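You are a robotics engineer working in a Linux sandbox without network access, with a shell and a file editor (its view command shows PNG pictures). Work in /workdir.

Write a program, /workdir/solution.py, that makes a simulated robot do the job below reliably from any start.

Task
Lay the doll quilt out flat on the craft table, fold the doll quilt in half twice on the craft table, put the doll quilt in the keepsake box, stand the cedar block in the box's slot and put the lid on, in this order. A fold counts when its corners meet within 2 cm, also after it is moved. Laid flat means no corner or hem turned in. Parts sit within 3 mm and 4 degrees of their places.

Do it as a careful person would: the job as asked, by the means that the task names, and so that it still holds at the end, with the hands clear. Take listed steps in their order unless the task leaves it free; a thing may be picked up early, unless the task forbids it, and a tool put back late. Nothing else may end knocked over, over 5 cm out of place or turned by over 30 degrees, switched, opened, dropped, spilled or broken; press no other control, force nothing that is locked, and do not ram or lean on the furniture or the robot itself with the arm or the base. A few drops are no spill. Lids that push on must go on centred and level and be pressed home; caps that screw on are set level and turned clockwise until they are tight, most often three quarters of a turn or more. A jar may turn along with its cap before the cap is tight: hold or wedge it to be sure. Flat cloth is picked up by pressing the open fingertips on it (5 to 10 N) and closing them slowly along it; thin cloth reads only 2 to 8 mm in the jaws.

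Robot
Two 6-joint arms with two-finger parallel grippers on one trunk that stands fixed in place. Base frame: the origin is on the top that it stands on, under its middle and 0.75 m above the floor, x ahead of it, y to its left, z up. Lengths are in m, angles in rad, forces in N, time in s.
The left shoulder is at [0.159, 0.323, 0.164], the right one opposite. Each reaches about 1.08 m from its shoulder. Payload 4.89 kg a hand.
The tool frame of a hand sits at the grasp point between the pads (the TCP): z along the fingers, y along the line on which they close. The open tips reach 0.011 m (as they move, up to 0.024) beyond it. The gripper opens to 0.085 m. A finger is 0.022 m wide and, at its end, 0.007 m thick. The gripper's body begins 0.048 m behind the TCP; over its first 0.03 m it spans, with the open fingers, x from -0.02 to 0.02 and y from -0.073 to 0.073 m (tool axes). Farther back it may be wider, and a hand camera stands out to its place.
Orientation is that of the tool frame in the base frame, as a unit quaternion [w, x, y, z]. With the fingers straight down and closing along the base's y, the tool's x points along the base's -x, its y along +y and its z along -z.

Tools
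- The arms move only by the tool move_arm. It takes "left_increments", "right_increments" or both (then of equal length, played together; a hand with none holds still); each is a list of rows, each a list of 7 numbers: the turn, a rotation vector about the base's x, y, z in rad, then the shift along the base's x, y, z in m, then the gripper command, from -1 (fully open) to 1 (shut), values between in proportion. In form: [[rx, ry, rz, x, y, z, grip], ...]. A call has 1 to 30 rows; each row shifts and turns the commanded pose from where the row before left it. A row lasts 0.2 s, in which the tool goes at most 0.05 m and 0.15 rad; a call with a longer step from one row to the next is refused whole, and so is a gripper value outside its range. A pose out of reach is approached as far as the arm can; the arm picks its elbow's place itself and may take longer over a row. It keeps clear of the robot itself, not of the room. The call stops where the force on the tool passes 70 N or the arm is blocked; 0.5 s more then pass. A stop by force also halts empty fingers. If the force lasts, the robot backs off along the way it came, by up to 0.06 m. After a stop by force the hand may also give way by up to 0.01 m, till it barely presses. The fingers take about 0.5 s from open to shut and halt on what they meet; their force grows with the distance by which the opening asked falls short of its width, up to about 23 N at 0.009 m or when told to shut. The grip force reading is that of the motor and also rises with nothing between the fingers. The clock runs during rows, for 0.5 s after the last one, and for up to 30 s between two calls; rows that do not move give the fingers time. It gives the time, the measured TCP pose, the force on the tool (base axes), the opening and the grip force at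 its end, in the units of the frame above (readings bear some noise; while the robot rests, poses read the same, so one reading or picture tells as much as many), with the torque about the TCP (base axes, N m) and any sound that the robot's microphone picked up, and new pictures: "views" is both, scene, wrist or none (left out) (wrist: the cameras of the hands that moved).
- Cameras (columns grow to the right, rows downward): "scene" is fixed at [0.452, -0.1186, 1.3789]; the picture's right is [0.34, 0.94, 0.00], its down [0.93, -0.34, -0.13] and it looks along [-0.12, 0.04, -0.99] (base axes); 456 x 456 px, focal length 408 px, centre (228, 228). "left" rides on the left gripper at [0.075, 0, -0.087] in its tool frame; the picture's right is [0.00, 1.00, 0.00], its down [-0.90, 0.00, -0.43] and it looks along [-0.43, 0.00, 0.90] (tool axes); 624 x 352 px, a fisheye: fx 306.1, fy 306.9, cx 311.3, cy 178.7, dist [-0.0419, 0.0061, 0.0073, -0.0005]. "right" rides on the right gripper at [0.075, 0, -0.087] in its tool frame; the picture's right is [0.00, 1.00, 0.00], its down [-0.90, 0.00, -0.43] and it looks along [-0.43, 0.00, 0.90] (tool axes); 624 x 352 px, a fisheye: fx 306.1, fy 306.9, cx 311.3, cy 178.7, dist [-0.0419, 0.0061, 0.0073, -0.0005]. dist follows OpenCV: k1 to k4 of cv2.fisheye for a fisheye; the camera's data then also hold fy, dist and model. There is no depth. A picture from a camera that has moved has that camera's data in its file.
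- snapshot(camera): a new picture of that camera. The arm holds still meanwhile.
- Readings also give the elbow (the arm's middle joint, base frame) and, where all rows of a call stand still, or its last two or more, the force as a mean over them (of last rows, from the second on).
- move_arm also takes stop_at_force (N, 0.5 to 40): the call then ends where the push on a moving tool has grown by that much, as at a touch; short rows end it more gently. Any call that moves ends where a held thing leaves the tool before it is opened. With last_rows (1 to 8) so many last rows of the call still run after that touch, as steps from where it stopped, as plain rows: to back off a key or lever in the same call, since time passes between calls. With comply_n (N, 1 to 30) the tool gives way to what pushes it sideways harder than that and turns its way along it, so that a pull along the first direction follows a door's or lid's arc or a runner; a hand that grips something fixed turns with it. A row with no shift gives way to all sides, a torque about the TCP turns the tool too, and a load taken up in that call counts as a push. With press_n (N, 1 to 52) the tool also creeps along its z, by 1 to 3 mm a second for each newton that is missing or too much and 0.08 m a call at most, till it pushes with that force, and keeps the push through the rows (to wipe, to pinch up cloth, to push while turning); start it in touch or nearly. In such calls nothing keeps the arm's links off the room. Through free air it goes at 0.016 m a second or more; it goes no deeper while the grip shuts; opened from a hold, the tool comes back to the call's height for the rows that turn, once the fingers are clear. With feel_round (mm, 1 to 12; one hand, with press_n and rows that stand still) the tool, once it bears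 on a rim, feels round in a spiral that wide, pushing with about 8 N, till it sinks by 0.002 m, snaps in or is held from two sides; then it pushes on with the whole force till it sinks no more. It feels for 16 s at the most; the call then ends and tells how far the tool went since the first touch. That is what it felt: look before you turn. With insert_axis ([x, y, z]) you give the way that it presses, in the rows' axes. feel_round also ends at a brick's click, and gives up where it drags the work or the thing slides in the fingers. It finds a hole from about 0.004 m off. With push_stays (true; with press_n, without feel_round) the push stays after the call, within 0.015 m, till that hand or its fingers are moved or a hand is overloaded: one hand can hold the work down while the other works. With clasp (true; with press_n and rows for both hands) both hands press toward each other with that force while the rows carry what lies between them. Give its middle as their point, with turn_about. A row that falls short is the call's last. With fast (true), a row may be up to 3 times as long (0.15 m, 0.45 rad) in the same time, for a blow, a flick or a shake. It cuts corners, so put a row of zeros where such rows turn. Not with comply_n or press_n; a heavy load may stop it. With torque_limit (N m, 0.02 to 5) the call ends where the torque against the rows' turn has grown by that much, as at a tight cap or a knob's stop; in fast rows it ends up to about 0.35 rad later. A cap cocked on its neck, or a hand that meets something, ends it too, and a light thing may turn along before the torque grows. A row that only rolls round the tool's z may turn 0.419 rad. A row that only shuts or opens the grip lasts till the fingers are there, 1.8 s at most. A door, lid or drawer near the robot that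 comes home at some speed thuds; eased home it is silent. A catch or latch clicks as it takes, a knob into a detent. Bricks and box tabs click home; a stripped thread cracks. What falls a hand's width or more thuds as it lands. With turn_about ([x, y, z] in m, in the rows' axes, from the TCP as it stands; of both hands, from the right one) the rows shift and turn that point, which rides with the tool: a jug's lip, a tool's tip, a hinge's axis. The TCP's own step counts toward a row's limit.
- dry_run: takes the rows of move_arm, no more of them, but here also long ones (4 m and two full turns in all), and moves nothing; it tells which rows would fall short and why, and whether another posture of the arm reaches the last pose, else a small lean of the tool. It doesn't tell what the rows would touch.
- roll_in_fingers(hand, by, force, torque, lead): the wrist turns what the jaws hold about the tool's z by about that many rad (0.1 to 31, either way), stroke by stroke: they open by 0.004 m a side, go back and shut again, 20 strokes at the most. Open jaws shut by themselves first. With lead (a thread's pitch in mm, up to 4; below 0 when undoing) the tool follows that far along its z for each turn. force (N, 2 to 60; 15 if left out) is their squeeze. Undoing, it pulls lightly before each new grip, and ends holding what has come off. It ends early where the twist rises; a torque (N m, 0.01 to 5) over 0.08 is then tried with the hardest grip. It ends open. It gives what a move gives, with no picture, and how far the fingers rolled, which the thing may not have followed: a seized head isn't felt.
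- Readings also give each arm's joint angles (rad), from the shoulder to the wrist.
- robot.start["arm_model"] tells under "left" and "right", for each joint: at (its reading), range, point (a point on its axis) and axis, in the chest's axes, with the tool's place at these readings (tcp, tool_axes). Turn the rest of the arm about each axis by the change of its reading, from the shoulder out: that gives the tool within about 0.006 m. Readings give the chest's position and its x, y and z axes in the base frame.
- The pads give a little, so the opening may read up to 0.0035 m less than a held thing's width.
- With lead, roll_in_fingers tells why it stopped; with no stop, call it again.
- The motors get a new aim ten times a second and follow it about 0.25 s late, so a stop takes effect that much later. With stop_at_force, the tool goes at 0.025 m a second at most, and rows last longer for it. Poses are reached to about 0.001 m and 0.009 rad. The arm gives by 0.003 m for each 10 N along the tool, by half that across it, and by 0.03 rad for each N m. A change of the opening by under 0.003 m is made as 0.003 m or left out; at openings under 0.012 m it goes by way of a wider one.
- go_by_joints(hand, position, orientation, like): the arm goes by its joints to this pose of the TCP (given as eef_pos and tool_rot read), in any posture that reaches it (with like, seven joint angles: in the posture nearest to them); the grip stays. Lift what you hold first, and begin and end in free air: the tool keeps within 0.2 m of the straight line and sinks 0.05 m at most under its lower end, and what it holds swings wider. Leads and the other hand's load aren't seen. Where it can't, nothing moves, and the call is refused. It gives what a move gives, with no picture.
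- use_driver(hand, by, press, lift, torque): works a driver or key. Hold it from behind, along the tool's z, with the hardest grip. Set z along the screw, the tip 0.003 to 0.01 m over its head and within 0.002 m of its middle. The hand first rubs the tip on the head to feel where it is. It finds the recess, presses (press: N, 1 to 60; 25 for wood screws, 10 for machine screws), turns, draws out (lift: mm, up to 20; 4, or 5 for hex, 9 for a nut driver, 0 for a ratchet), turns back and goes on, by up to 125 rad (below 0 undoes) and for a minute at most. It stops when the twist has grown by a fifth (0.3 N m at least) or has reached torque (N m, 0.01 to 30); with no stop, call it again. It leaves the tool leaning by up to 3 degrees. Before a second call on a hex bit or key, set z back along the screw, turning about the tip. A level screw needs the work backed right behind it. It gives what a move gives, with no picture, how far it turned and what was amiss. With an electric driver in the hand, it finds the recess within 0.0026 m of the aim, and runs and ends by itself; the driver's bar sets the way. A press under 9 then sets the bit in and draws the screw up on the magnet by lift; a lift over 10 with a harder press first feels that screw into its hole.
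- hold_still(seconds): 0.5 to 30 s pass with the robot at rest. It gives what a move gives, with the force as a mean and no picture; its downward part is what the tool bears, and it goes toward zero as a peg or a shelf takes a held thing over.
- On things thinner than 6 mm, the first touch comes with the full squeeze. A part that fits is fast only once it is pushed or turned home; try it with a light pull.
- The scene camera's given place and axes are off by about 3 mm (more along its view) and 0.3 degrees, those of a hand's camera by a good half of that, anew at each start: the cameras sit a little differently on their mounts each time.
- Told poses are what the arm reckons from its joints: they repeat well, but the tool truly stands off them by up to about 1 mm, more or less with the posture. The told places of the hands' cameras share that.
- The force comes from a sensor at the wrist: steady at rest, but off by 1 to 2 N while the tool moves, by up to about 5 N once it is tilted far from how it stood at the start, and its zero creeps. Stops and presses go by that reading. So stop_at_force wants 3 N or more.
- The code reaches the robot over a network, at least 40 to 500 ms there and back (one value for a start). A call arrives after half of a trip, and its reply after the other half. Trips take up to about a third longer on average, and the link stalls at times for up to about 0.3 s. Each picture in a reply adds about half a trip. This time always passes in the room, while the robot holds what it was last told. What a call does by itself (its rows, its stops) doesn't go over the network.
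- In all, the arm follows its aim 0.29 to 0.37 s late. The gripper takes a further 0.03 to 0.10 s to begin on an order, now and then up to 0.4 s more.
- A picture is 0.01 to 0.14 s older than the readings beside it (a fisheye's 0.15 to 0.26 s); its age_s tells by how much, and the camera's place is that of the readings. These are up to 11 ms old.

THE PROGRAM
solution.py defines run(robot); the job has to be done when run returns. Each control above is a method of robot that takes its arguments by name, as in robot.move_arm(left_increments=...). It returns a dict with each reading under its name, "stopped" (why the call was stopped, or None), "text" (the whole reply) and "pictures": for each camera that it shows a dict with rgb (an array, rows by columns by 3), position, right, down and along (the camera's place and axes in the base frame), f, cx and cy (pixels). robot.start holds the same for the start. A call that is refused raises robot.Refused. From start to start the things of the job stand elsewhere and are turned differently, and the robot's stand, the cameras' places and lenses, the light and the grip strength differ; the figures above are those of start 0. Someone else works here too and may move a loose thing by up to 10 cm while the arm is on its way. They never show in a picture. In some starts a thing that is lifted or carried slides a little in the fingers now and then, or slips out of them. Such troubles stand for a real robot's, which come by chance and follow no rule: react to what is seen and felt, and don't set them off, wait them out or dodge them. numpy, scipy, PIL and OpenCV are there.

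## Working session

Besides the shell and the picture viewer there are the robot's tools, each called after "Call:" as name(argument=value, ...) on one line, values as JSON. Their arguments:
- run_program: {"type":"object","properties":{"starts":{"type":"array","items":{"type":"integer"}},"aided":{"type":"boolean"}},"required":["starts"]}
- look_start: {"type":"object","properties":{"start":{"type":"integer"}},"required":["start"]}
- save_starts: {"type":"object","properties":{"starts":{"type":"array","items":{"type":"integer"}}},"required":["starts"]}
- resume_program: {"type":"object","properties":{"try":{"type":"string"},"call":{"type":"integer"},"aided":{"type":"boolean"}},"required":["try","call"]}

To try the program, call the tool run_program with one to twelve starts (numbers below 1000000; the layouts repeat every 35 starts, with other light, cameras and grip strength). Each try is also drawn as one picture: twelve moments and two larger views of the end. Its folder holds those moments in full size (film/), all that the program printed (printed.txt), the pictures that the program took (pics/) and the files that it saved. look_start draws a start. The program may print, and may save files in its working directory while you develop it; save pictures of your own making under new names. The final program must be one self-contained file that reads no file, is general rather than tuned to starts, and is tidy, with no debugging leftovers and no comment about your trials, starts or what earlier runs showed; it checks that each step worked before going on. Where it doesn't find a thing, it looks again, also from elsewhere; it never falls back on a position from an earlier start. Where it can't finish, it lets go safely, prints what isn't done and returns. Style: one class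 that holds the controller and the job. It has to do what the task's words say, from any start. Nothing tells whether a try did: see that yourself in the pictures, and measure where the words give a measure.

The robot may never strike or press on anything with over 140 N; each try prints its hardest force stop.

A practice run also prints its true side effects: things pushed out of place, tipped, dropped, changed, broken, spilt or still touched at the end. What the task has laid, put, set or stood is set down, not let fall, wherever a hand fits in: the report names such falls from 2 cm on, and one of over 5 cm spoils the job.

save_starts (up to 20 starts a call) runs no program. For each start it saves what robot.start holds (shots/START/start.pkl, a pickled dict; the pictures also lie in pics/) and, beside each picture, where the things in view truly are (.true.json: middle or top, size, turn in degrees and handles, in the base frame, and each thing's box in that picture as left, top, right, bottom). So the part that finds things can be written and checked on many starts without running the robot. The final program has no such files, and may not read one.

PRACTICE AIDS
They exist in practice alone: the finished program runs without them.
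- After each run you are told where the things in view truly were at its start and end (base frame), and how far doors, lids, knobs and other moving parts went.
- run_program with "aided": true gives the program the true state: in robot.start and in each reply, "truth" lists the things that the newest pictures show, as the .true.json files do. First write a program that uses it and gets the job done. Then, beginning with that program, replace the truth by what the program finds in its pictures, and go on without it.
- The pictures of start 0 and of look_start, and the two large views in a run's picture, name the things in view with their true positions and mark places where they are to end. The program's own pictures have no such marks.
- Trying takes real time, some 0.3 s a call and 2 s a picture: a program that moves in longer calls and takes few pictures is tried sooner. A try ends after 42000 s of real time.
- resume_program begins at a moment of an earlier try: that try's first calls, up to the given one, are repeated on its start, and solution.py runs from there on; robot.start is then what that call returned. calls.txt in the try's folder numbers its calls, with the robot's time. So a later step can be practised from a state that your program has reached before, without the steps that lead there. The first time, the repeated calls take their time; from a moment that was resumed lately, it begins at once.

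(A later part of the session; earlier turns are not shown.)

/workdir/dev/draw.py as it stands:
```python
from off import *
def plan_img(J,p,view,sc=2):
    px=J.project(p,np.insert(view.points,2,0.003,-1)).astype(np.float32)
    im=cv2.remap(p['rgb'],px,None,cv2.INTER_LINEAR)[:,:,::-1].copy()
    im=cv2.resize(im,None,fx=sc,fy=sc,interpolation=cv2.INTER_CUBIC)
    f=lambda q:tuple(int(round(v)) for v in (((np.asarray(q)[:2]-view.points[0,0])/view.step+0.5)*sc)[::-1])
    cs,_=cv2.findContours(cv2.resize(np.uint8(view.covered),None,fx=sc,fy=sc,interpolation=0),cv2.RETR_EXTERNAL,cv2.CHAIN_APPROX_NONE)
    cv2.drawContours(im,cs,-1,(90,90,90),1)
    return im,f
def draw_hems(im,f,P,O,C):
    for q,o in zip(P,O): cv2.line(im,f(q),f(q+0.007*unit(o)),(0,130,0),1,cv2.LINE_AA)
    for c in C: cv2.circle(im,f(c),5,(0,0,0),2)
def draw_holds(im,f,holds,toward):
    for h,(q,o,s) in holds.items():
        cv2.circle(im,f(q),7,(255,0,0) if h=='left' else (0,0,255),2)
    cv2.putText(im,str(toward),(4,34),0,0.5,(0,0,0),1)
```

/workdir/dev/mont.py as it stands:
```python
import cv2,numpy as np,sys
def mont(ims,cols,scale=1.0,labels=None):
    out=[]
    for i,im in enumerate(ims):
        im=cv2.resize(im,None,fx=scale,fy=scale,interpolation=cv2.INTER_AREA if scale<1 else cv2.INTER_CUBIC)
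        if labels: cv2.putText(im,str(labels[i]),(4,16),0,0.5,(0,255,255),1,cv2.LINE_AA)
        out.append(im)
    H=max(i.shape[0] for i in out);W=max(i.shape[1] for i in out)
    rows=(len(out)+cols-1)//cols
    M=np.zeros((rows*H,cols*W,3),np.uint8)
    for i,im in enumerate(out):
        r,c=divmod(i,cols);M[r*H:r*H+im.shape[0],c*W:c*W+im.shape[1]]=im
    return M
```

```bash
cd /workdir && for s in 2 6 31; do echo "== $s"; cut -c1-330 runs/088_start$s/log.txt; cat runs/088_start$s/printed.txt; done
```

```text
== 2
  edge {'left': [-3.4, 1.7, 10.4, 5.5], 'right': [-1.6, 1.6, 10.2, 25.6]}
  pinched {'left': 0.0021, 'right': 0.0023}
  spread 0.2548000196232332
laid 8 135.6 (0.98, 0.012) corners 4
  dragged 0.06 {'left': array([-1.6,  0.4,  4.2]), 'right': array([-1.9,  0.2,  5.1])}
smoothed 9 165.5 (0.99, 0.008) corners 4 flat True
  fields [-0.58  -7.579  0.187  2.07  -0.262 -2.888 -0.14  -2.72 ] [0.318 0.317 0.315 0.323]
  across 85.38405701061721 mid err [ 0.109 -3.064]
  top pinched {'left': 0.0023, 'right': 0.0023}
  spread 0.3376652188188769
  outline half 13 [[248, -46], [631, -46], [631, 139], [248, 139]] [0.384 0.185] fit [[4, 0], [-5, 3], [-7, -1], [3, 0]] top [[-12, -4], [5, -1]] true [[625, 139, 3], [251, 140, 3], [252, 134, 1], [626, 131, 1]]
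  edge {'right': [-4.1, 2.4, 11.4, 14.9]}
  pinched {'right': 0.0023}
    pinched 15 tips [624, 238, 127] [605, -18, 4] w 0.034 0.0023 f [-0.9 -0.1 -0.1] [2.6 0.1 4.4] corners [622, 144, 3] [252, 139, 3] [253, 134, 1] [623, 137, 1]
    raised 17 tips [624, 238, 127] [591, 2, 83] w 0.034 0.0023 f [-0.9 -0.1  0.1] [-0.1 -0.2  0.9] corners [625, 141, 3] [252, 138, 3] [253, 133, 1] [626, 133, 1]
    traced 19 tips [565, 133, 42] [591, 3, 83] w 0.0699 0.0023 f [-0.2  0.1  0.3] [0.1 0.7 0.6] corners [607, 155, 39] [253, 137, 3] [254, 131, 1] [606, 155, 32]
    shut 21 tips [588, 133, 16] [591, 3, 83] w 0.0023 0.0023 f [-0.1  0.4  0.9] [0.3 0.8 0.4] corners [610, 154, 37] [253, 137, 3] [254, 131, 1] [607, 154, 32]
    lowered 23 tips [588, 133, 16] [589, -4, 17] w 0.0023 0.0023 f [-0.1  0.4  0.9] [0.5 0.1 1. ] corners [610, 154, 37] [252, 136, 3] [254, 131, 1] [607, 154, 32]
    apex 25 tips [354, 123, 65] [356, -15, 68] w 0.0023 0.0023 f [-0.3  0.1 -0.3] [0.  1.3 2.1] corners [351, 143, 95] [252, 136, 3] [254, 131, 1] [352, 143, 92]
  corner [0.253 0.137]
    down 28 tips [280, 116, 16] [281, -20, 18] w 0.0028 0.0023 f [-0.4 -2.   0.3] [0.1 2.  1.1] corners [268, 136, 42] [243, 133, 3] [245, 128, 1] [270, 136, 40]
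    off 30 tips [250, 117, 34] [281, -49, 36] w 0.0177 0.0184 f [ 0.1 -0.8 -0.6] [0.2 1.  0.2] corners [244, 134, 4] [243, 133, 2] [245, 128, 1] [253, 138, 8]
  outline quarter 32 [[253, -53], [440, -42], [429, 148], [242, 137]] [0.187 0.19 ] fit [[4, 0], [3, 1], [1, -2], [1, -5]] top [[2, -10], [8, -5]] true [[244, 134, 4], [243, 133, 2], [245, 128, 1], [253, 138, 8]]
  outline quarter 34 [[266, -67], [429, 21], [340, 189], [176, 102]] [0.185 0.191] fit [[1, 0], [1, 3], [3, -5], [-1, 0]] top [[-3, -12], [6, -1]] true [[178, 99, 4], [178, 98, 3], [182, 94, 1], [183, 106, 8]]
  edge {'right': [-1.2, 5.6, 11.2, -9.5]}
  pinched {'right': 0.0023}
    pinched 37 tips [294, 273, 128] [400, 35, 5] w 0.0361 0.0023 f [-0.2  0.2  0.3] [0.1 0.9 5.5] corners [184, 93, 4] [184, 92, 3] [188, 89, 1] [192, 97, 8]
    raised 39 tips [294, 273, 128] [379, 48, 82] w 0.0361 0.0023 f [-0.7  0.1  0.1] [-0.2  0.2  0.6] corners [187, 87, 4] [187, 88, 3] [191, 85, 1] [195, 92, 8]
    traced 41 tips [293, 151, 42] [379, 48, 83] w 0.0699 0.0023 f [-0.1  0.   0.6] [-0.2  0.6  0.6] corners [186, 80, 4] [186, 83, 3] [190, 80, 1] [192, 80, 8]
    shut 43 tips [313, 163, 16] [379, 48, 83] w 0.0053 0.0023 f [0.1 0.  1. ] [-0.3  0.8  0.7] corners [186, 80, 4] [186, 83, 3] [190, 80, 1] [192, 80, 8]
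    hang 45 tips [260, 133, 260] [327, 12, 263] w 0.0044 0.0023 f [-0.5 -0.4 -0.7] [0.  0.4 1. ] corners [256, 129, 97] [259, 136, 101] [263, 136, 102] [272, 76, 78]
    before 47 tips [351, -220, 260] [348, -358, 263] w 0.0044 0.0023 f [-0.5  0.3  0.1] [-0.1  1.5  1.7] corners [350, -223, 95] [355, -216, 102] [359, -216, 103] [336, -274, 78]
    down 49 tips [571, -225, 25] [568, -363, 27] w 0.0048 0.0023 f [-0.9  0.3  2.9] [-0.2  0.2  1.1] corners [419, -205, 9] [426, -200, 7] [436, -198, 7] [398, -253, 28]
    off 51 tips [605, -226, 52] [567, -388, 50] w 0.0177 0.0184 f [-0.4 -0.4 -0.3] [-0.2  0.5  0.5] corners [418, -205, 9] [425, -200, 7] [435, -198, 7] [398, -253, 27]
  outline boxed 53 [[326, -329], [440, -418], [600, -214], [486, -126]] [0.144 0.259] fit [[5, 5], [-3, 3], [-15, 5], [-2, -18]] top [[-11, -9], [0, -18]] true [[418, -205, 9], [425, -200, 7], [435, -198, 7], [398, -253, 27]]
  outline boxed 55 [[327, -331], [445, -418], [599, -209], [481, -123]] [0.146 0.259] fit [[1, -5], [-2, 7], [-7, -1], [-6, -14]] top [[-14, -7], [3, -19]] true [[417, -202, 9], [424, -196, 7], [434, -194, 7], [397, -250, 27]]
([[-1, 6, 2], [-1, 8, 2]], (0.5, 0.018))
(15, [[-2, 1, 0], [-3, 0, -2], [-1, -5, -3], [7, 5, 4]], (0.26, 0.016))
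(14, [[-2, 0, 0], [-2, -1, -1], [2, -5, -3], [3, 7, 4]], (0.27, 0.016))
(69, [[-1, 9, -4], [6, 14, -6], [16, 16, -6], [-21, -39, 14]], (0.27, 0.036))
(70, [[-1, 9, -4], [6, 15, -6], [16, 17, -6], [-21, -39, 14]], (0.27, 0.036)) 471.9
== 6
  edge {'left': [-2.8, 2.2, 10.3, 23.0], 'right': [-2.6, 1.9, 9.7, 8.4]}
  pinched {'left': 0.0025, 'right': 0.0021}
  spread 0.2595015606889485
laid 8 159.5 (0.96, 0.02) corners 3
  dragged 0.06 {'left': array([-2.5, -0.6,  4.2]), 'right': array([-1.6,  0.1,  5.1])}
smoothed 9 189.3 (0.98, 0.007) corners 4 flat True
  fields [-3.754 -3.773 -2.379 -2.473 -1.919 -3.759  0.747 -2.214] [0.318 0.323 0.317 0.322]
  across 89.88685249982719 mid err [1.89  1.502]
  top pinched {'left': 0.0025, 'right': 0.0021}
  spread 0.3297012283871566
  outline half 13 [[261, -49], [636, -45], [633, 144], [259, 140]] [0.375 0.189] fit [[1, -1], [-6, 5], [0, 0], [2, -2]] top [[-3, -1], [6, -3]] true [[636, 139, 2], [264, 137, 3], [260, 131, 1], [629, 127, 1]]
  edge {'right': [-1.1, 2.8, 8.9, 11.5]}
  pinched {'right': 0.0061}
    pinched 15 tips [636, 244, 127] [607, -14, 3] w 0.034 0.0061 f [-0.3  0.2  0. ] [-0.1  0.2  1.8] corners [637, 138, 3] [264, 137, 3] [260, 131, 1] [628, 131, 1]
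    raised 17 tips [636, 244, 127] [598, 8, 84] w 0.034 0.0047 f [-0.8  0.1 -0.1] [-0.2 -1.9 -0.4] corners [642, 125, 3] [267, 136, 3] [263, 130, 1] [633, 124, 1]
    traced 19 tips [574, 141, 42] [597, 8, 84] w 0.0699 0.0047 f [1.2 1.1 0.1] [-0.2 -1.8  0.2] corners [625, 144, 44] [267, 136, 3] [263, 130, 1] [618, 144, 36]
    shut 21 tips [597, 140, 16] [597, 8, 84] w 0.0025 0.0047 f [1.2 1.1 0.1] [-0.2 -1.9  0.4] corners [628, 139, 44] [267, 136, 3] [263, 130, 1] [619, 140, 35]
    lowered 23 tips [597, 140, 16] [599, 0, 18] w 0.0025 0.0047 f [1.2 1.2 0.7] [ 0.  -2.2  0.8] corners [628, 139, 44] [267, 136, 3] [263, 130, 1] [619, 139, 35]
    apex 25 tips [365, 123, 66] [365, -15, 68] w 0.0025 0.0047 f [-0.3 -1.1 -0.4] [-0.4 -1.7  1.1] corners [360, 122, 107] [268, 135, 3] [263, 130, 1] [362, 124, 96]
  corner [0.264 0.137]
    down 28 tips [291, 117, 16] [292, -21, 18] w 0.0025 0.0047 f [-0.8 -1.4 -0.4] [ 0.  -1.3  0.5] corners [274, 115, 53] [265, 135, 3] [260, 129, 1] [279, 118, 44]
    off 30 tips [261, 117, 34] [292, -51, 35] w 0.0184 0.0177 f [-1.3 -0.8 -2.1] [ 0.1 -1.4  0.5] corners [226, 83, 1] [265, 135, 3] [261, 129, 1] [243, 93, 7]
([[-4, -6, -2], [-7, -12, -1]], (0.51, 0.019))
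EXC RuntimeError('the folded quilt is not where it was laid') ['run:34', 'run:10', 'measure_folded:669', 'see_folded:660']
== 31
  edge {'left': [-0.4, 2.4, 11.0, 3.2]}
  pinched {'left': 0.0016}
  edge {'left': [0.6, 3.5, 8.5, 2.9]}
  pinched {'left': 0.0019}
  spread 0.12
laid 8 122.6 (0.49, 0.039) corners 2
  edge {'left': [-4.4, 2.5, 9.0, 5.9]}
  pinched {'left': 0.0135}
  edge {'left': [-3.9, 2.3, 10.4, -1.9]}
  pinched {'left': 0.0035}
  spread 0.12
laid 11 193.9 (0.53, 0.035) corners 1
  edge {'left': [-3.4, 2.7, 9.6, 10.4]}
  pinched {'left': 0.0041}
  spread 0.12
laid 13 249.0 (0.56, 0.03) corners 1
  top pinched {'left': 0.0024, 'right': 0.0024}
  spread 0.15720012722641163
laid 14 308.6 (0.64, 0.039) corners 1
  edge {'left': [-2.2, 2.2, 9.9, 15.2], 'right': [-2.4, 2.3, 9.6, 12.6]}
  pinched {'left': 0.0024, 'right': 0.0041}
  spread 0.17810002807411346
laid 17 378.3 (0.74, 0.034) corners 3
  edge {'left': [-3.7, 2.3, 10.0, 12.9], 'right': [-3.5, 1.8, 9.0, 2.5]}
  pinched {'left': 0.0081, 'right': 0.0032}
  spread 0.31440057251856274
laid 20 445.2 (0.92, 0.018) corners 3
  dragged 0.06 {'left': array([1.9, 1.3, 5.2]), 'right': array([ 2.2, -1.4,  6.4])}
smoothed 21 473.9 (0.95, 0.018) corners 4 flat False
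EXC RuntimeError('the quilt could not be laid flat') ['run:34', 'run:7', 'flatten:859']
```

```bash
cd /workdir && for s in 7 16 25; do echo "== $s"; cut -c1-330 runs/088_start$s/log.txt; cat runs/088_start$s/printed.txt; done; cat dev/crops.py dev/surveys.py dev/show.py
```

```text
== 7
  edge {'left': [-2.7, 1.9, 11.3, 16.8], 'right': [-2.1, 2.7, 10.2, 12.1]}
  pinched {'left': 0.0029, 'right': 0.0023}
  spread 0.32590006136851213
laid 10 164.0 (0.99, 0.018) corners 3
  dragged 0.06 {'left': array([-1.8, -1.3,  4.1]), 'right': array([-1.1, -0.6,  5.6])}
smoothed 11 192.4 (0.98, 0.015) corners 4 flat True
  fields [ 0.003 -1.647  1.459 -2.298 -0.471 -2.412  0.002 -1.005] [0.32  0.319 0.315 0.322]
  across 89.81449567296683 mid err [-0.45  -1.824]
  top pinched {'left': 0.0023, 'right': 0.0023}
  spread 0.33900013274333685
  outline half 15 [[251, -48], [630, -47], [629, 140], [250, 139]] [0.379 0.187] fit [[1, 0], [-2, 1], [-6, -1], [2, 0]] top [[-10, -3], [4, -1]] true [[624, 140, 2], [252, 138, 3], [252, 134, 1], [624, 134, 1]]
  edge {'right': [-2.9, 2.4, 7.7, 7.7]}
  pinched {'right': 0.0023}
    pinched 17 tips [621, 239, 128] [607, -20, 4] w 0.0343 0.0023 f [-0.1 -0.8  0.5] [0.4 0.  4. ] corners [623, 142, 2] [252, 138, 3] [252, 134, 1] [622, 137, 1]
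    raised 19 tips [621, 238, 128] [593, 0, 84] w 0.0343 0.0023 f [-0.2 -0.8  0.1] [-0.6  0.8 -0.9] corners [626, 138, 2] [252, 136, 3] [252, 132, 1] [625, 132, 1]
    traced 21 tips [565, 133, 42] [593, 0, 84] w 0.0705 0.0023 f [-0.6  0.6  0.4] [-0.6  0.7 -0.3] corners [608, 153, 38] [253, 134, 3] [253, 131, 1] [607, 154, 33]
    shut 23 tips [588, 133, 16] [593, 0, 84] w 0.0029 0.0023 f [-1.6  0.5  0.4] [-0.7  0.7 -0.2] corners [611, 150, 37] [253, 134, 3] [253, 131, 1] [608, 150, 34]
    lowered 25 tips [588, 133, 16] [587, -6, 17] w 0.0029 0.0023 f [-2.   1.1  0.6] [0.3 0.5 0.4] corners [611, 150, 37] [253, 134, 3] [253, 130, 1] [608, 150, 34]
    apex 27 tips [357, 123, 66] [357, -17, 68] w 0.0029 0.0023 f [-0.3  0.   0.1] [0.  1.5 0.2] corners [353, 139, 96] [253, 134, 3] [253, 131, 1] [354, 139, 94]
  corner [0.255 0.135]
    down 30 tips [282, 114, 15] [281, -25, 18] w 0.0029 0.0023 f [ 0.5 -1.5 -0.2] [-0.1  1.4  0.3] corners [268, 131, 42] [251, 133, 3] [251, 130, 1] [270, 131, 42]
    off 32 tips [251, 115, 34] [280, -55, 36] w 0.0177 0.0185 f [-0.2 -0.6 -0.7] [-0.4  1.5  0. ] corners [245, 128, 4] [251, 133, 3] [251, 130, 1] [252, 133, 7]
  outline quarter 34 [[257, -52], [447, -41], [436, 144], [246, 132]] [0.19  0.185] fit [[5, 1], [0, -6], [2, -2], [1, 0]] top [[-4, -5], [8, -4]] true [[245, 128, 4], [251, 133, 3], [251, 130, 1], [252, 133, 7]]
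  outline quarter 36 [[265, -65], [445, -5], [387, 169], [207, 109]] [0.19  0.184] fit [[2, 1], [2, -9], [2, -2], [0, 1]] top [[-7, -8], [6, -3]] true [[207, 106, 4], [212, 113, 3], [213, 110, 1], [210, 109, 7]]
  edge {'right': [-0.4, 5.4, 11.2, -3.9]}
  pinched {'right': 0.006}
    pinched 39 tips [358, 262, 128] [419, 4, 5] w 0.0364 0.006 f [-0.5 -0.6  0.3] [-0.2  1.7  5.5] corners [213, 101, 5] [217, 108, 3] [218, 105, 1] [217, 103, 7]
    raised 41 tips [358, 262, 128] [401, 19, 83] w 0.0364 0.0021 f [-0.8 -0.8  0.4] [0.5 0.4 0.4] corners [214, 96, 5] [217, 104, 3] [218, 101, 1] [218, 99, 7]
    traced 43 tips [335, 143, 42] [401, 20, 83] w 0.0705 0.0021 f [0.  1.4 0.6] [0.5 0.5 0.1] corners [212, 93, 5] [215, 101, 3] [216, 99, 1] [216, 96, 7]
    shut 45 tips [356, 150, 16] [401, 20, 83] w 0.0065 0.0021 f [-0.1  0.5  1.3] [0.5 0.8 0. ] corners [212, 93, 5] [215, 102, 3] [216, 99, 1] [217, 96, 7]
    hang 47 tips [299, 133, 259] [343, -4, 262] w 0.006 0.0021 f [-0.2  0.  -0.7] [0.1 2.1 0.3] corners [282, 144, 104] [286, 146, 106] [293, 143, 107] [278, 145, 114]
    before 49 tips [354, -245, 259] [345, -389, 263] w 0.006 0.0021 f [-0.1 -0.1 -0.3] [0.7 1.  0. ] corners [341, -228, 104] [345, -228, 105] [351, -234, 108] [338, -226, 114]
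    down 51 tips [572, -258, 24] [565, -400, 28] w 0.0065 0.0023 f [-0.5 -2.7  0.3] [-0.9  1.8  1.1] corners [429, -219, 10] [433, -216, 9] [439, -213, 7] [430, -222, 13]
    off 53 tips [607, -259, 52] [564, -426, 49] w 0.0185 0.0185 f [0. 0. 0.] [0.4 0.1 0. ] corners [428, -219, 10] [432, -216, 9] [439, -213, 7] [429, -222, 13]
  outline boxed 55 [[408, -403], [596, -424], [616, -235], [429, -214]] [0.188 0.19 ] fit [[1, -1], [-2, -1], [2, -5], [-1, -2]] top [[-10, -5], [2, -10]] true [[428, -219, 10], [432, -216, 9], [439, -213, 7], [429, -222, 13]]
  outline boxed 57 [[404, -413], [597, -395], [579, -205], [387, -223]] [0.194 0.19 ] fit [[7, 0], [2, -6], [2, -4], [3, -3]] top [[-8, -7], [9, -9]] true [[396, -227, 10], [399, -224, 9], [405, -219, 7], [396, -230, 14]]
([[0, 4, 2], [0, 6, 1]], (0.51, 0.013))
(9, [[-5, -3, 0], [1, 2, -1], [1, -1, -3], [2, 2, 3]], (0.26, 0.017))
(9, [[-4, -4, 0], [2, 4, -1], [3, 1, -3], [-1, -1, 3]], (0.26, 0.017))
(15, [[-4, -2, 0], [0, 2, -1], [7, 5, -3], [-3, -5, 3]], (0.26, 0.023))
(16, [[-3, -2, 0], [0, 1, -1], [6, 6, -3], [-3, -5, 4]], (0.26, 0.024)) 477.2
== 16
  edge {'left': [-1.7, 4.2, 10.1, 2.7], 'right': [-1.2, 2.5, 8.0, 10.7]}
  pinched {'left': 0.0032, 'right': 0.0024}
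  spread 0.3601002221604424
laid 8 132.5 (0.39, 0.048) corners 2
  edge {'left': [-2.8, 2.0, 9.5, -1.5], 'right': [-2.6, 2.1, 9.4, 11.4]}
  pinched {'left': 0.0024, 'right': 0.002}
  spread 0.3338018124576318
laid 11 206.7 (1.0, 0.009) corners 4
  dragged 0.05736202600767201 {'left': array([ 1.7, -0.5,  5. ]), 'right': array([2. , 0.1, 4.3])}
smoothed 12 235.2 (0.99, 0.008) corners 4 flat True
  fields [-1.573 -5.566 -0.423 -5.789 -1.07  -5.79  -0.662 -5.16 ] [0.318 0.322 0.319 0.325]
  across 87.05605105218692 mid err [-1.351 -2.333]
  top pinched {'left': 0.0024, 'right': 0.0024}
  spread 0.3386733677158569
  outline half 16 [[246, -47], [629, -48], [629, 139], [246, 139]] [0.383 0.187] fit [[1, 1], [-4, 0], [-5, -1], [5, 1]] top [[-8, -1], [7, 0]] true [[249, 137, 8], [253, 135, 1], [628, 134, 1], [622, 141, 2]]
  edge {'right': [-3.8, 2.0, 9.0, 2.2]}
  pinched {'right': 0.0024}
    pinched 18 tips [622, 238, 127] [603, -22, 3] w 0.0336 0.0024 f [ 0.1 -0.1  0.4] [ 0.5 -0.4  2.4] corners [250, 136, 8] [254, 134, 1] [626, 136, 1] [621, 143, 2]
    raised 20 tips [622, 238, 127] [591, -1, 85] w 0.0336 0.0024 f [ 0.1 -0.1  0.4] [-1.9 -0.4 -0.3] corners [252, 133, 8] [256, 132, 1] [630, 133, 1] [626, 136, 2]
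    traced 22 tips [564, 132, 43] [591, -1, 84] w 0.0708 0.0024 f [-0.1  1.9 -0.6] [-1.8 -0.3 -0.4] corners [253, 132, 8] [257, 130, 1] [606, 156, 35] [607, 152, 38]
    shut 24 tips [587, 132, 16] [591, -1, 84] w 0.0024 0.0024 f [-0.3  2.1 -0.4] [-1.6 -0.3 -0.1] corners [253, 132, 8] [257, 130, 1] [607, 155, 33] [610, 150, 37]
    lowered 26 tips [587, 132, 16] [585, -7, 18] w 0.0024 0.0024 f [-0.5  2.  -0.7] [-1.3 -0.9 -0.4] corners [253, 132, 8] [257, 130, 1] [607, 155, 33] [610, 150, 37]
    apex 28 tips [355, 123, 66] [352, -17, 67] w 0.0024 0.0024 f [-0.5 -0.3  0. ] [-2.  -1.1  0.1] corners [253, 132, 8] [257, 130, 1] [354, 144, 93] [352, 140, 95]
  corner [0.256 0.132]
    down 31 tips [283, 111, 17] [280, -29, 19] w 0.0028 0.0024 f [ 0.4 -0.4  3.3] [-1.2 -0.5  0.2] corners [247, 129, 9] [251, 128, 1] [272, 133, 42] [270, 129, 43]
    off 33 tips [252, 112, 34] [279, -59, 36] w 0.018 0.0184 f [-0.4  0.2  0.2] [-1.6 -0.8 -0.5] corners [248, 130, 5] [252, 129, 1] [250, 132, 7] [243, 125, 6]
  outline quarter 35 [[253, -55], [445, -43], [434, 143], [241, 131]] [0.193 0.187] fit [[6, -1], [-2, -6], [3, -2], [-1, 0]] top [[-3, -8], [9, -6]] true [[248, 130, 5], [252, 129, 1], [250, 132, 7], [243, 125, 6]]
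  outline quarter 37 [[254, -56], [447, -42], [433, 144], [240, 130]] [0.194 0.186] fit [[5, -1], [1, -8], [0, -3], [0, 0]] top [[-4, -8], [9, -5]] true [[247, 130, 5], [251, 128, 1], [247, 130, 8], [242, 124, 6]]
  edge {'right': [-1.0, 5.6, 8.5, -12.2]}
  pinched {'right': 0.0032}
    pinched 40 tips [427, 240, 127] [424, -26, 6] w 0.0364 0.0032 f [-0.5  0.3 -0.2] [1.5 1.5 4.4] corners [252, 120, 6] [256, 119, 1] [254, 114, 8] [247, 113, 6]
    raised 42 tips [427, 240, 127] [411, -6, 83] w 0.0364 0.0028 f [-0.6  0.4 -0.1] [-1.  -1.4 -0.1] corners [253, 107, 7] [257, 106, 1] [263, 91, 10] [251, 96, 5]
    traced 44 tips [375, 132, 42] [411, -6, 83] w 0.0704 0.0028 f [ 0.4  1.6 -0.8] [-1.4 -1.1 -0.2] corners [256, 99, 7] [261, 99, 1] [272, 78, 9] [256, 85, 4]
    shut 46 tips [398, 133, 17] [411, -6, 83] w 0.0 0.0028 f [ 0.   1.8 -0.8] [-0.9 -1.4 -0.7] corners [256, 99, 7] [261, 99, 1] [272, 78, 9] [256, 85, 4]
([[-4, 2, 7], [-6, 7, 1]], (0.51, 0.015))
(11, [[0, 1, 0], [4, 0, -4], [2, 3, 2], [-5, -4, 1]], (0.26, 0.017))
(11, [[0, 2, 0], [4, 0, -4], [0, 2, 3], [-5, -4, 1]], (0.26, 0.017))
EXC RuntimeError("the quilt's crease is not in the fingers") ['run:34', 'run:13', 'box_quilt:963']
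== 25
  edge {'left': [-2.9, 2.8, 8.1, 9.1], 'right': [-1.9, 2.6, 8.0, 4.0]}
  pinched {'left': 0.0037, 'right': 0.0047}
  spread 0.3133002553462094
laid 10 189.4 (0.96, 0.018) corners 3
  dragged 0.06 {'left': array([-1.7, -0.7,  4.8]), 'right': array([-1.4,  1. ,  5.2])}
smoothed 11 215.9 (0.98, 0.019) corners 3 flat False
  edge {'left': [-4.4, 2.4, 9.8, 5.6], 'right': [-3.8, 2.4, 9.9, -5.2]}
  pinched {'left': 0.0043, 'right': 0.0019}
  spread 0.32240038771688845
laid 14 281.7 (0.96, 0.015) corners 3
  dragged 0.06 {'left': array([2.6, 0.2, 6.4]), 'right': array([2.6, 0.7, 7.2])}
smoothed 15 308.6 (0.98, 0.009) corners 4 flat True
  fields [-2.897 -0.977 -3.312 -0.385 -2.975 -1.433 -3.741  0.247] [0.321 0.322 0.316 0.323]
  across 89.48438393043934 mid err [0.749 0.332]
  top pinched {'left': 0.0025, 'right': 0.0025}
  spread 0.3364078625716111
  outline half 19 [[252, -48], [628, -49], [629, 136], [253, 137]] [0.376 0.185] fit [[-2, -2], [-3, -1], [-5, 1], [1, -3]] top [[-8, 0], [3, -3]] true [[626, 136, 2], [258, 138, 3], [255, 136, 2], [629, 133, 1]]
  edge {'right': [-2.1, 3.1, 10.5, 5.8]}
  pinched {'right': 0.0025}
    pinched 21 tips [624, 238, 128] [603, -25, 4] w 0.0344 0.0025 f [ 0.9  0.2 -0.6] [0.5 0.8 3.8] corners [625, 137, 2] [258, 138, 3] [255, 136, 2] [628, 133, 1]
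    raised 23 tips [624, 238, 128] [592, -4, 85] w 0.0344 0.0025 f [ 0.6  0.1 -0.6] [1.4 1.8 0.3] corners [629, 133, 2] [261, 135, 3] [258, 134, 2] [631, 130, 1]
    traced 25 tips [565, 132, 42] [592, -4, 85] w 0.0704 0.0025 f [ 2.6 -2.3 -0.4] [0.7 1.5 0.5] corners [614, 148, 41] [262, 134, 3] [259, 132, 2] [610, 153, 37]
    shut 27 tips [588, 132, 16] [592, -4, 85] w 0.0031 0.0025 f [ 2.7 -2.1 -0.1] [0.9 1.5 0.7] corners [615, 144, 40] [262, 134, 3] [259, 132, 2] [612, 148, 36]
    lowered 29 tips [588, 132, 16] [586, -10, 17] w 0.0031 0.0025 f [ 2.6 -2.  -0.3] [1.2 1.9 1. ] corners [615, 144, 40] [262, 134, 3] [259, 132, 2] [612, 148, 36]
    apex 31 tips [357, 117, 66] [355, -23, 67] w 0.0031 0.0025 f [-0.2  0.4 -0.4] [1.7 1.4 0.9] corners [353, 129, 101] [262, 134, 3] [259, 132, 2] [355, 133, 98]
  corner [0.262 0.135]
    down 34 tips [289, 115, 16] [286, -28, 18] w 0.0037 0.0025 f [-0.7  1.1  0.9] [1.3 1.5 1.6] corners [273, 125, 48] [253, 131, 4] [253, 131, 2] [276, 131, 46]
    off 36 tips [259, 116, 34] [286, -57, 36] w 0.0177 0.0183 f [-0.4  0.8 -0.3] [0.9 1.1 0.9] corners [247, 122, 15] [252, 131, 3] [253, 131, 2] [257, 134, 13]
  outline quarter 38 [[255, -54], [443, -46], [435, 140], [247, 133]] [0.188 0.186] fit [[4, -1], [1, -3], [0, -3], [2, -2]] top [[1, -6], [11, -4]] true [[247, 122, 15], [252, 131, 3], [253, 131, 2], [257, 134, 13]]
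  outline quarter 40 [[260, -61], [446, -27], [413, 154], [227, 120]] [0.189 0.184] fit [[1, -1], [-2, -6], [1, -3], [2, 0]] top [[-1, -6], [7, -3]] true [[227, 114, 11], [233, 123, 4], [233, 123, 2], [231, 122, 10]]
  edge {'right': [-0.0, 5.5, 11.0, -8.0]}
  pinched {'right': 0.0065}
    pinched 43 tips [399, 251, 126] [418, -13, 7] w 0.0363 0.0065 f [ 0.2  0.5 -0.4] [0.2 2.9 7.5] corners [229, 113, 10] [234, 122, 3] [235, 122, 2] [236, 119, 10]
    raised 45 tips [399, 250, 126] [403, 7, 82] w 0.0363 0.0019 f [ 0.2  0.2 -0.4] [1.5 1.6 1.1] corners [230, 104, 11] [235, 116, 4] [235, 116, 2] [237, 110, 10]
    traced 47 tips [357, 137, 42] [403, 7, 82] w 0.0704 0.0019 f [ 2.7 -2.6 -0.7] [1.5 1.2 0.9] corners [229, 101, 11] [233, 113, 4] [233, 113, 2] [235, 108, 10]
    shut 49 tips [380, 140, 17] [403, 7, 82] w 0.0065 0.0019 f [ 2.7 -3.1 -0.3] [1.5 1.6 0.6] corners [229, 101, 11] [233, 113, 4] [233, 113, 2] [236, 108, 10]
    hang 51 tips [319, 130, 259] [343, -9, 263] w 0.0059 0.0019 f [ 0.4  0.2 -1.5] [0.3 3.  0.9] corners [318, 134, 101] [334, 140, 104] [335, 142, 109] [315, 133, 107]
    before 53 tips [352, -253, 259] [347, -394, 263] w 0.0059 0.0019 f [ 0.5  0.  -1. ] [1.5 2.2 1.3] corners [341, -250, 101] [357, -245, 103] [359, -243, 108] [338, -249, 108]
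    down 55 tips [570, -262, 23] [567, -401, 27] w 0.0065 0.0025 f [ 0.4 -4.7 -1.8] [-0.7  5.7  2.4] corners [422, -235, 16] [428, -218, 8] [433, -215, 8] [422, -236, 18]
    off 57 tips [605, -261, 51] [565, -427, 50] w 0.0183 0.0183 f [ 0.2  0.5 -0.4] [1.  1.4 0.2] corners [435, -228, 17] [442, -211, 8] [447, -208, 8] [437, -228, 19]
  outline boxed 59 [[412, -411], [599, -435], [625, -235], [438, -211]] [0.188 0.202] fit [[0, -2], [2, 14], [-1, -5], [1, 0]] top [[-4, 16], [5, 10]] true [[435, -228, 17], [442, -211, 8], [447, -208, 8], [437, -228, 19]]
  outline boxed 61 [[415, -414], [606, -423], [615, -222], [424, -213]] [0.191 0.201] fit [[0, -1], [-5, 7], [1, -10], [6, 0]] top [[-11, -2], [4, -2]] true [[426, -231, 15], [432, -213, 9], [438, -210, 8], [423, -231, 18]]
([[-3, -2, -1], [-3, 3, 1]], (0.51, 0.013))
(17, [[-5, -8, 7], [0, 2, -5], [1, 2, -6], [5, 5, 5]], (0.26, 0.017))
(14, [[-4, -6, 4], [2, 3, -3], [2, 3, -5], [0, 2, 3]], (0.26, 0.014))
(25, [[-5, -9, 4], [2, 8, -5], [7, 11, -5], [-3, -9, 6]], (0.27, 0.024))
(28, [[-4, -10, 2], [2, 8, -4], [8, 11, -5], [-7, -10, 5]], (0.27, 0.025)) 583.8
import sys,glob,pickle,os
sys.path.insert(0,'/workdir/dev')
from mont import *
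# crops.py RUN cols scale ids [x0 x1 y0 y1]
run=sorted(glob.glob(f'/workdir/runs/{sys.argv[1]}*'))[-1] if sys.argv[1]!='last' else sorted(glob.glob('/workdir/runs/*'))[-1]
x0,x1,y0,y1=[int(v) for v in sys.argv[5:9]] if len(sys.argv)>5 else (202,422,140,320)
ims=[];lab=[]
fs={int(os.path.basename(f)[1:].split('_')[0]):f for f in glob.glob(run+'/p*.pkl')}
for n in (sorted(fs) if sys.argv[4]=='all' else [int(v) for v in sys.argv[4].split(',')]):
    o=pickle.load(open(fs[n],'rb'));c,p=next(iter(o['pictures'].items()))
    ims.append(p['rgb'][y0:y1,x0:x1,::-1].copy());lab.append(os.path.basename(fs[n])[:-4]+' '+c[0])
cv2.imwrite('/workdir/viz/a.png',mont(ims,int(sys.argv[2]),float(sys.argv[3]),lab))
import sys;sys.path.insert(0,'/workdir/dev')
from draw import *
import re
# surveys.py RUN cols scale [starts]
runs=sorted(glob.glob(f'/workdir/runs/{sys.argv[1]}_*'),key=lambda d:int(re.search(r'start(\d+)',d).group(1)))
if len(sys.argv)>4: runs=[r for r in runs if r.split('start')[1] in sys.argv[4].split(',')]
cols=int(sys.argv[2]);ims=[];lab=[]
for run in runs:
    J,P=load(os.path.basename(run));k=0
    for n,p in P.items():
        if 'survey' not in p['tag']: continue
        v=J.see_quilt(p,WORK,(0.29,0.25),0.002);im,f=plan_img(J,p,v,float(sys.argv[3]));draw_hems(im,f,v.hem,v.outward,v.corners)
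        if os.path.exists(f'{run}/k{n:02d}.pkl'): draw_holds(im,f,*pickle.load(open(f'{run}/k{n:02d}.pkl','rb')))
        q=p['truth'].get('doll quilt')
        if q:
            for c in q['own_corners']: cv2.drawMarker(im,f(c),(255,0,255),cv2.MARKER_CROSS,8)
        ims.append(im);lab.append(f"{run.split('start')[1]}:{n} {q and q['lies_open']} {'FLAT' if J.flat_corners(v) is not None else ''}");k+=1
    while len(runs)>1 and len(ims)%cols and os.environ.get('PAD'): ims.append(0*ims[0]);lab.append('')
cv2.imwrite('/workdir/viz/a.png',mont(ims,cols,1,lab))
import sys,glob,pickle,os
sys.path.insert(0,'/workdir/dev')
from mont import *
run=sorted(glob.glob(f'/workdir/runs/{sys.argv[1]}*'))[-1] if sys.argv[1]!='last' else sorted(glob.glob('/workdir/runs/*'))[-1]
cols=int(sys.argv[2]) if len(sys.argv)>2 else 3
sc=float(sys.argv[3]) if len(sys.argv)>3 else 1
fs=sorted(glob.glob(run+'/p*.pkl'))
if len(sys.argv)>4: fs=[f for f in fs if int(os.path.basename(f)[1:].split('_')[0]) in [int(x) for x in sys.argv[4].split(',')]]
ims=[];lab=[]
for f in fs:
    o=pickle.load(open(f,'rb'))
    for c,p in o['pictures'].items():
        im=p['rgb'][:,:,::-1].copy()
        if c=='scene': im=im[52:404]
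        ims.append(im);lab.append(os.path.basename(f)[:-4]+' '+c)
cv2.imwrite('/workdir/viz/a.png',mont(ims,cols,sc,lab))
```

```bash
cd /workdir && python dev/show.py 088_start6 4 0.6 14,15,16,17,20,21,24,25,27,28,29,30,31 && cp viz/a.png viz/b.png && python dev/show.py 088_start2 4 0.6 31,33,36,37,38,39,40,41,42,43,44,45,48,49,52,53
```

```text
(no output)
```

View /workdir/viz/b.png

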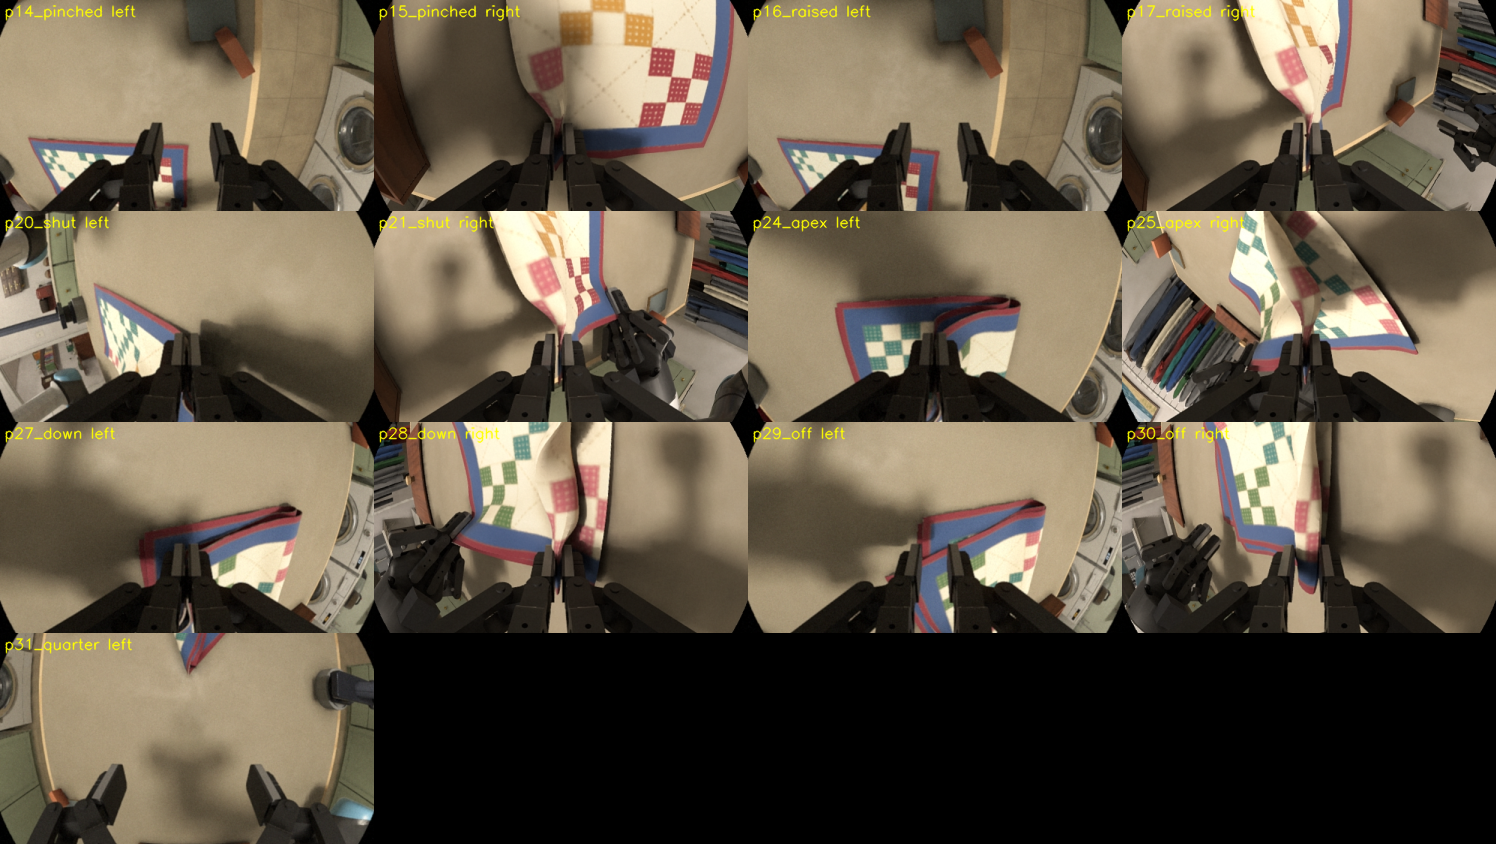

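View /workdir/viz/a.png

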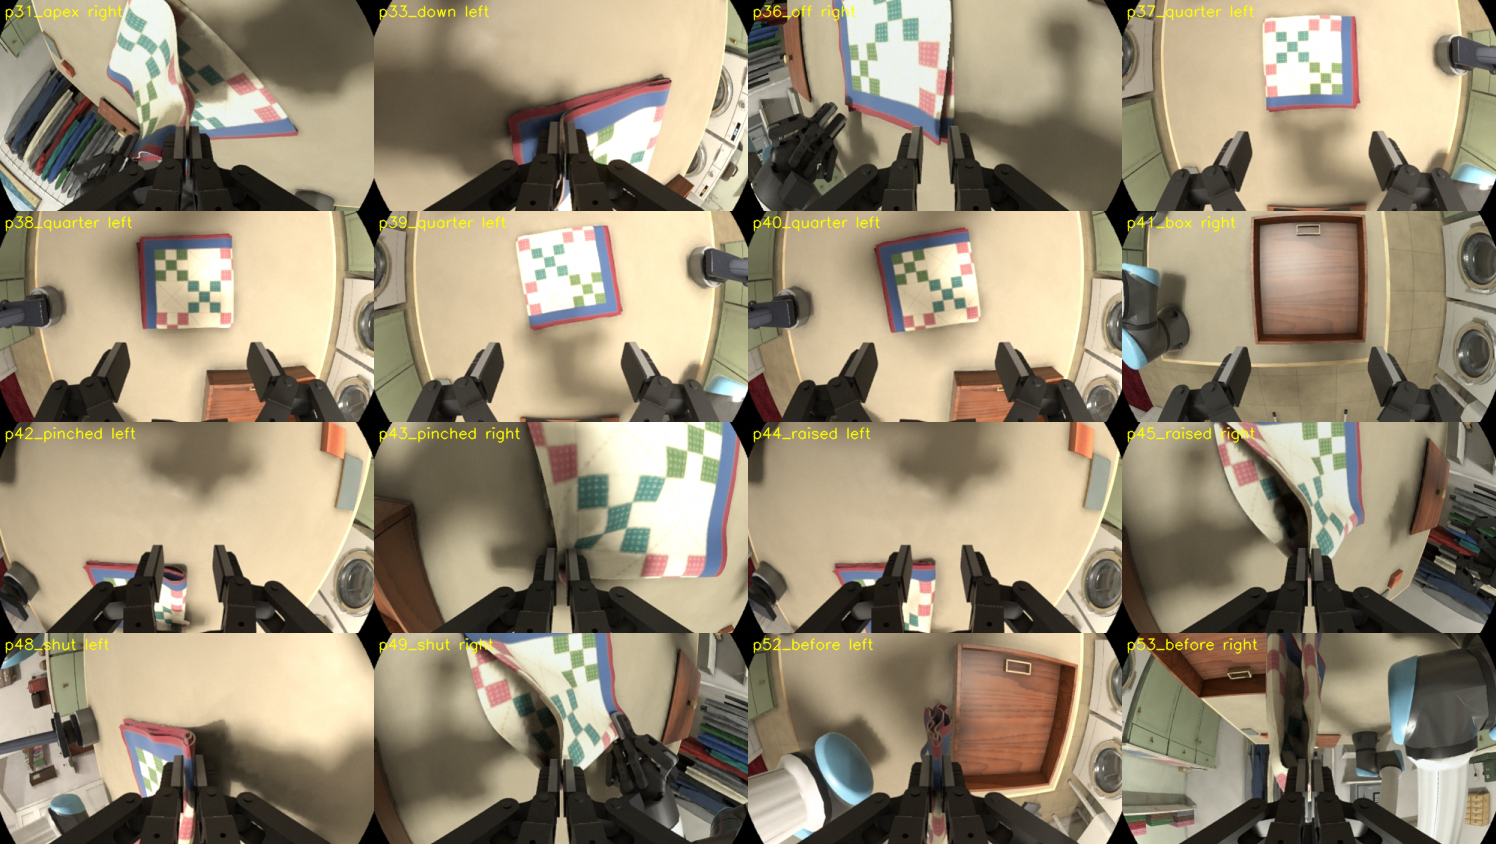

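```bash
cd /workdir && sed -i "s#run=sorted(glob.glob(f'/workdir/runs/{sys.argv\[1\]}\*'))\[-1\]#run=sorted(glob.glob(f'/workdir/runs/{sys.argv[1]}*'))[0]#" dev/show.py dev/crops.py && python dev/show.py 088_start16 4 0.6 36,37,40,42,43,44,45,46 && cp viz/a.png viz/b.png && python dev/show.py 088_start2 4 0.6 31,33,37,39,40,41,42,43,44,45,46,47,48,49,52,53
```

```text
(no output)
```

View /workdir/viz/b.png

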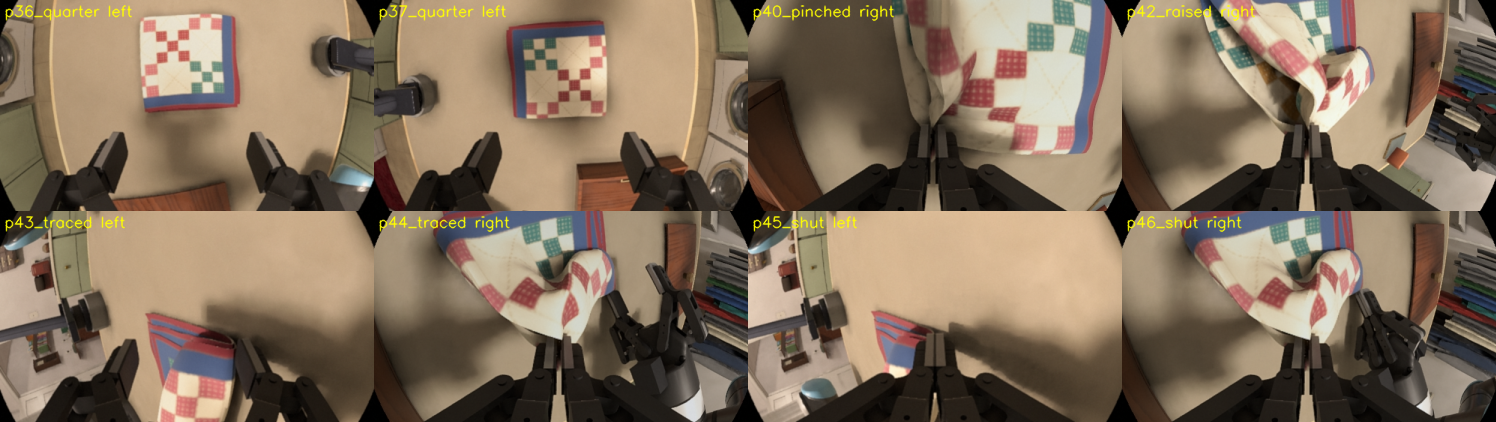

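View /workdir/viz/a.png

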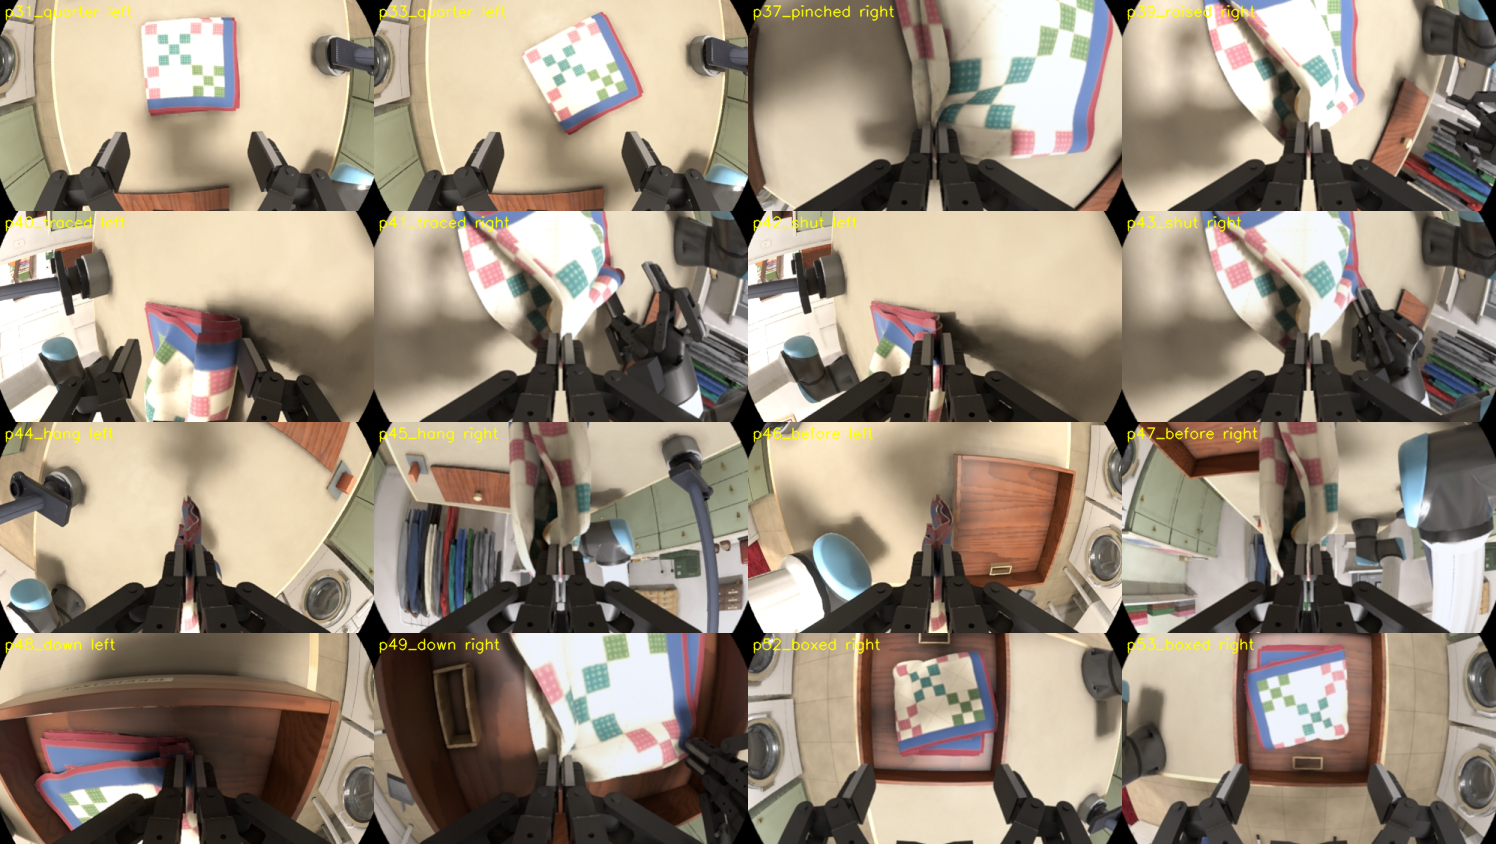

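```bash
cd /workdir && ls runs | awk -F_ '{print $1}' | uniq -c | awk '{printf "%s:%s ",$2,$1}'; echo; ls runs/085_start2 | grep -v pkl; ls dev; cat shots/2/pics/*scene*.true.json 2>/dev/null | head -c 1500
```

```text
004:1 005:1 006:1 007:1 008:12 009:12 010:11 011:1 012:8 013:1 014:1 015:1 016:1 017:1 018:1 019:1 020:1 021:1 022:1 023:1 024:1 025:1 026:1 027:1 028:1 029:1 030:1 031:1 032:1 033:1 034:1 035:1 036:1 037:1 038:1 039:1 040:1 041:1 042:1 043:1 044:1 045:1 046:1 047:1 048:1 049:1 050:1 051:1 052:1 053:1 054:1 055:1 056:1 057:1 058:1 059:1 060:1 061:1 062:1 063:1 064:1 065:6 066:12 067:6 068:6 069:4 070:6 071:1 072:6 073:1 074:8 075:1 076:1 077:6 078:1 079:1 080:1 081:1 082:1 083:1 084:1 085:1 086:1 087:1 088:6 
calls.txt
film
film.png
log.txt
pics
printed.txt
solution.py
__pycache__
base.py
build.py
core.py
counter
crop.py
crops.py
data.py
draw.py
exp.py
fold1.py
fold2.py
grid.py
harness.py
job.py
lay_box.py
layouts.pkl
mont.py
off.py
old_40_silhouette.txt
pinch.py
plan.py
plan2.py
show.py
surveys.py
t_block.py
t_block2.py
t_block3.py
t_rigid.py
tintrun
transfer.py
zoom.py
{"time_s": 0.0, "things": [{"name": "doll quilt", "centre": [0.447, 0.121, 0.021], "corners": [[0.338, 0.188, 0.002], [0.356, 0.017, 0.001], [0.537, 0.074, 0.003], [0.499, 0.234, 0.001]], "top_z": 0.067, "own_corners": [[0.457, 0.089, 0.001], [0.557, 0.158, 0.007], [0.499, 0.234, 0.001], [0.356, 0.017, 0.001]], "lies_open": 0.29, "box": [109, 210, 180, 280]}, {"name": "craft table", "top": [0.29, 0.1, 0.0], "size": [1.19, 0.79], "yaw": 90.0}, {"name": "keepsake box", "top": [0.486, -0.197, 0.006], "size": [0.25, 0.25], "yaw": 104.0}, {"name": "keepsake box", "centre": [0.468, -0.201, 0.032], "size": [0.266, 0.306, 0.064], "yaw": 104.0, "tilt": 0, "foot_top_z": [0.0, 0.064], "box": [74, 99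, 184, 201]}, {"name": "cedar block", "centre": [0.601, 0.369, 0.03], "size": [0.05, 0.018, 0.044], "yaw": 90.0, "tilt": 0, "foot_top_z": [0.008, 0.052], "box": [91, 313, 101, 330]}, {"name": "keepsake box lid", "centre": [0.387, 0.477, 0.022], "size": [0.266, 0.306, 0.044], "yaw": 96.0, "tilt": 0, "foot_top_z": [0.0, 0.044], "box": [112, 304, 216, 403]}, {"name": "cedar block board", "centre": [0.601, 0.369, 0.004], "size": [0.1, 0.06, 0.008], "yaw": 90.0, "tilt": 0, "foot_top_z": [0.0, 0.008], "box": [88, 305, 108, 338]}]}
```

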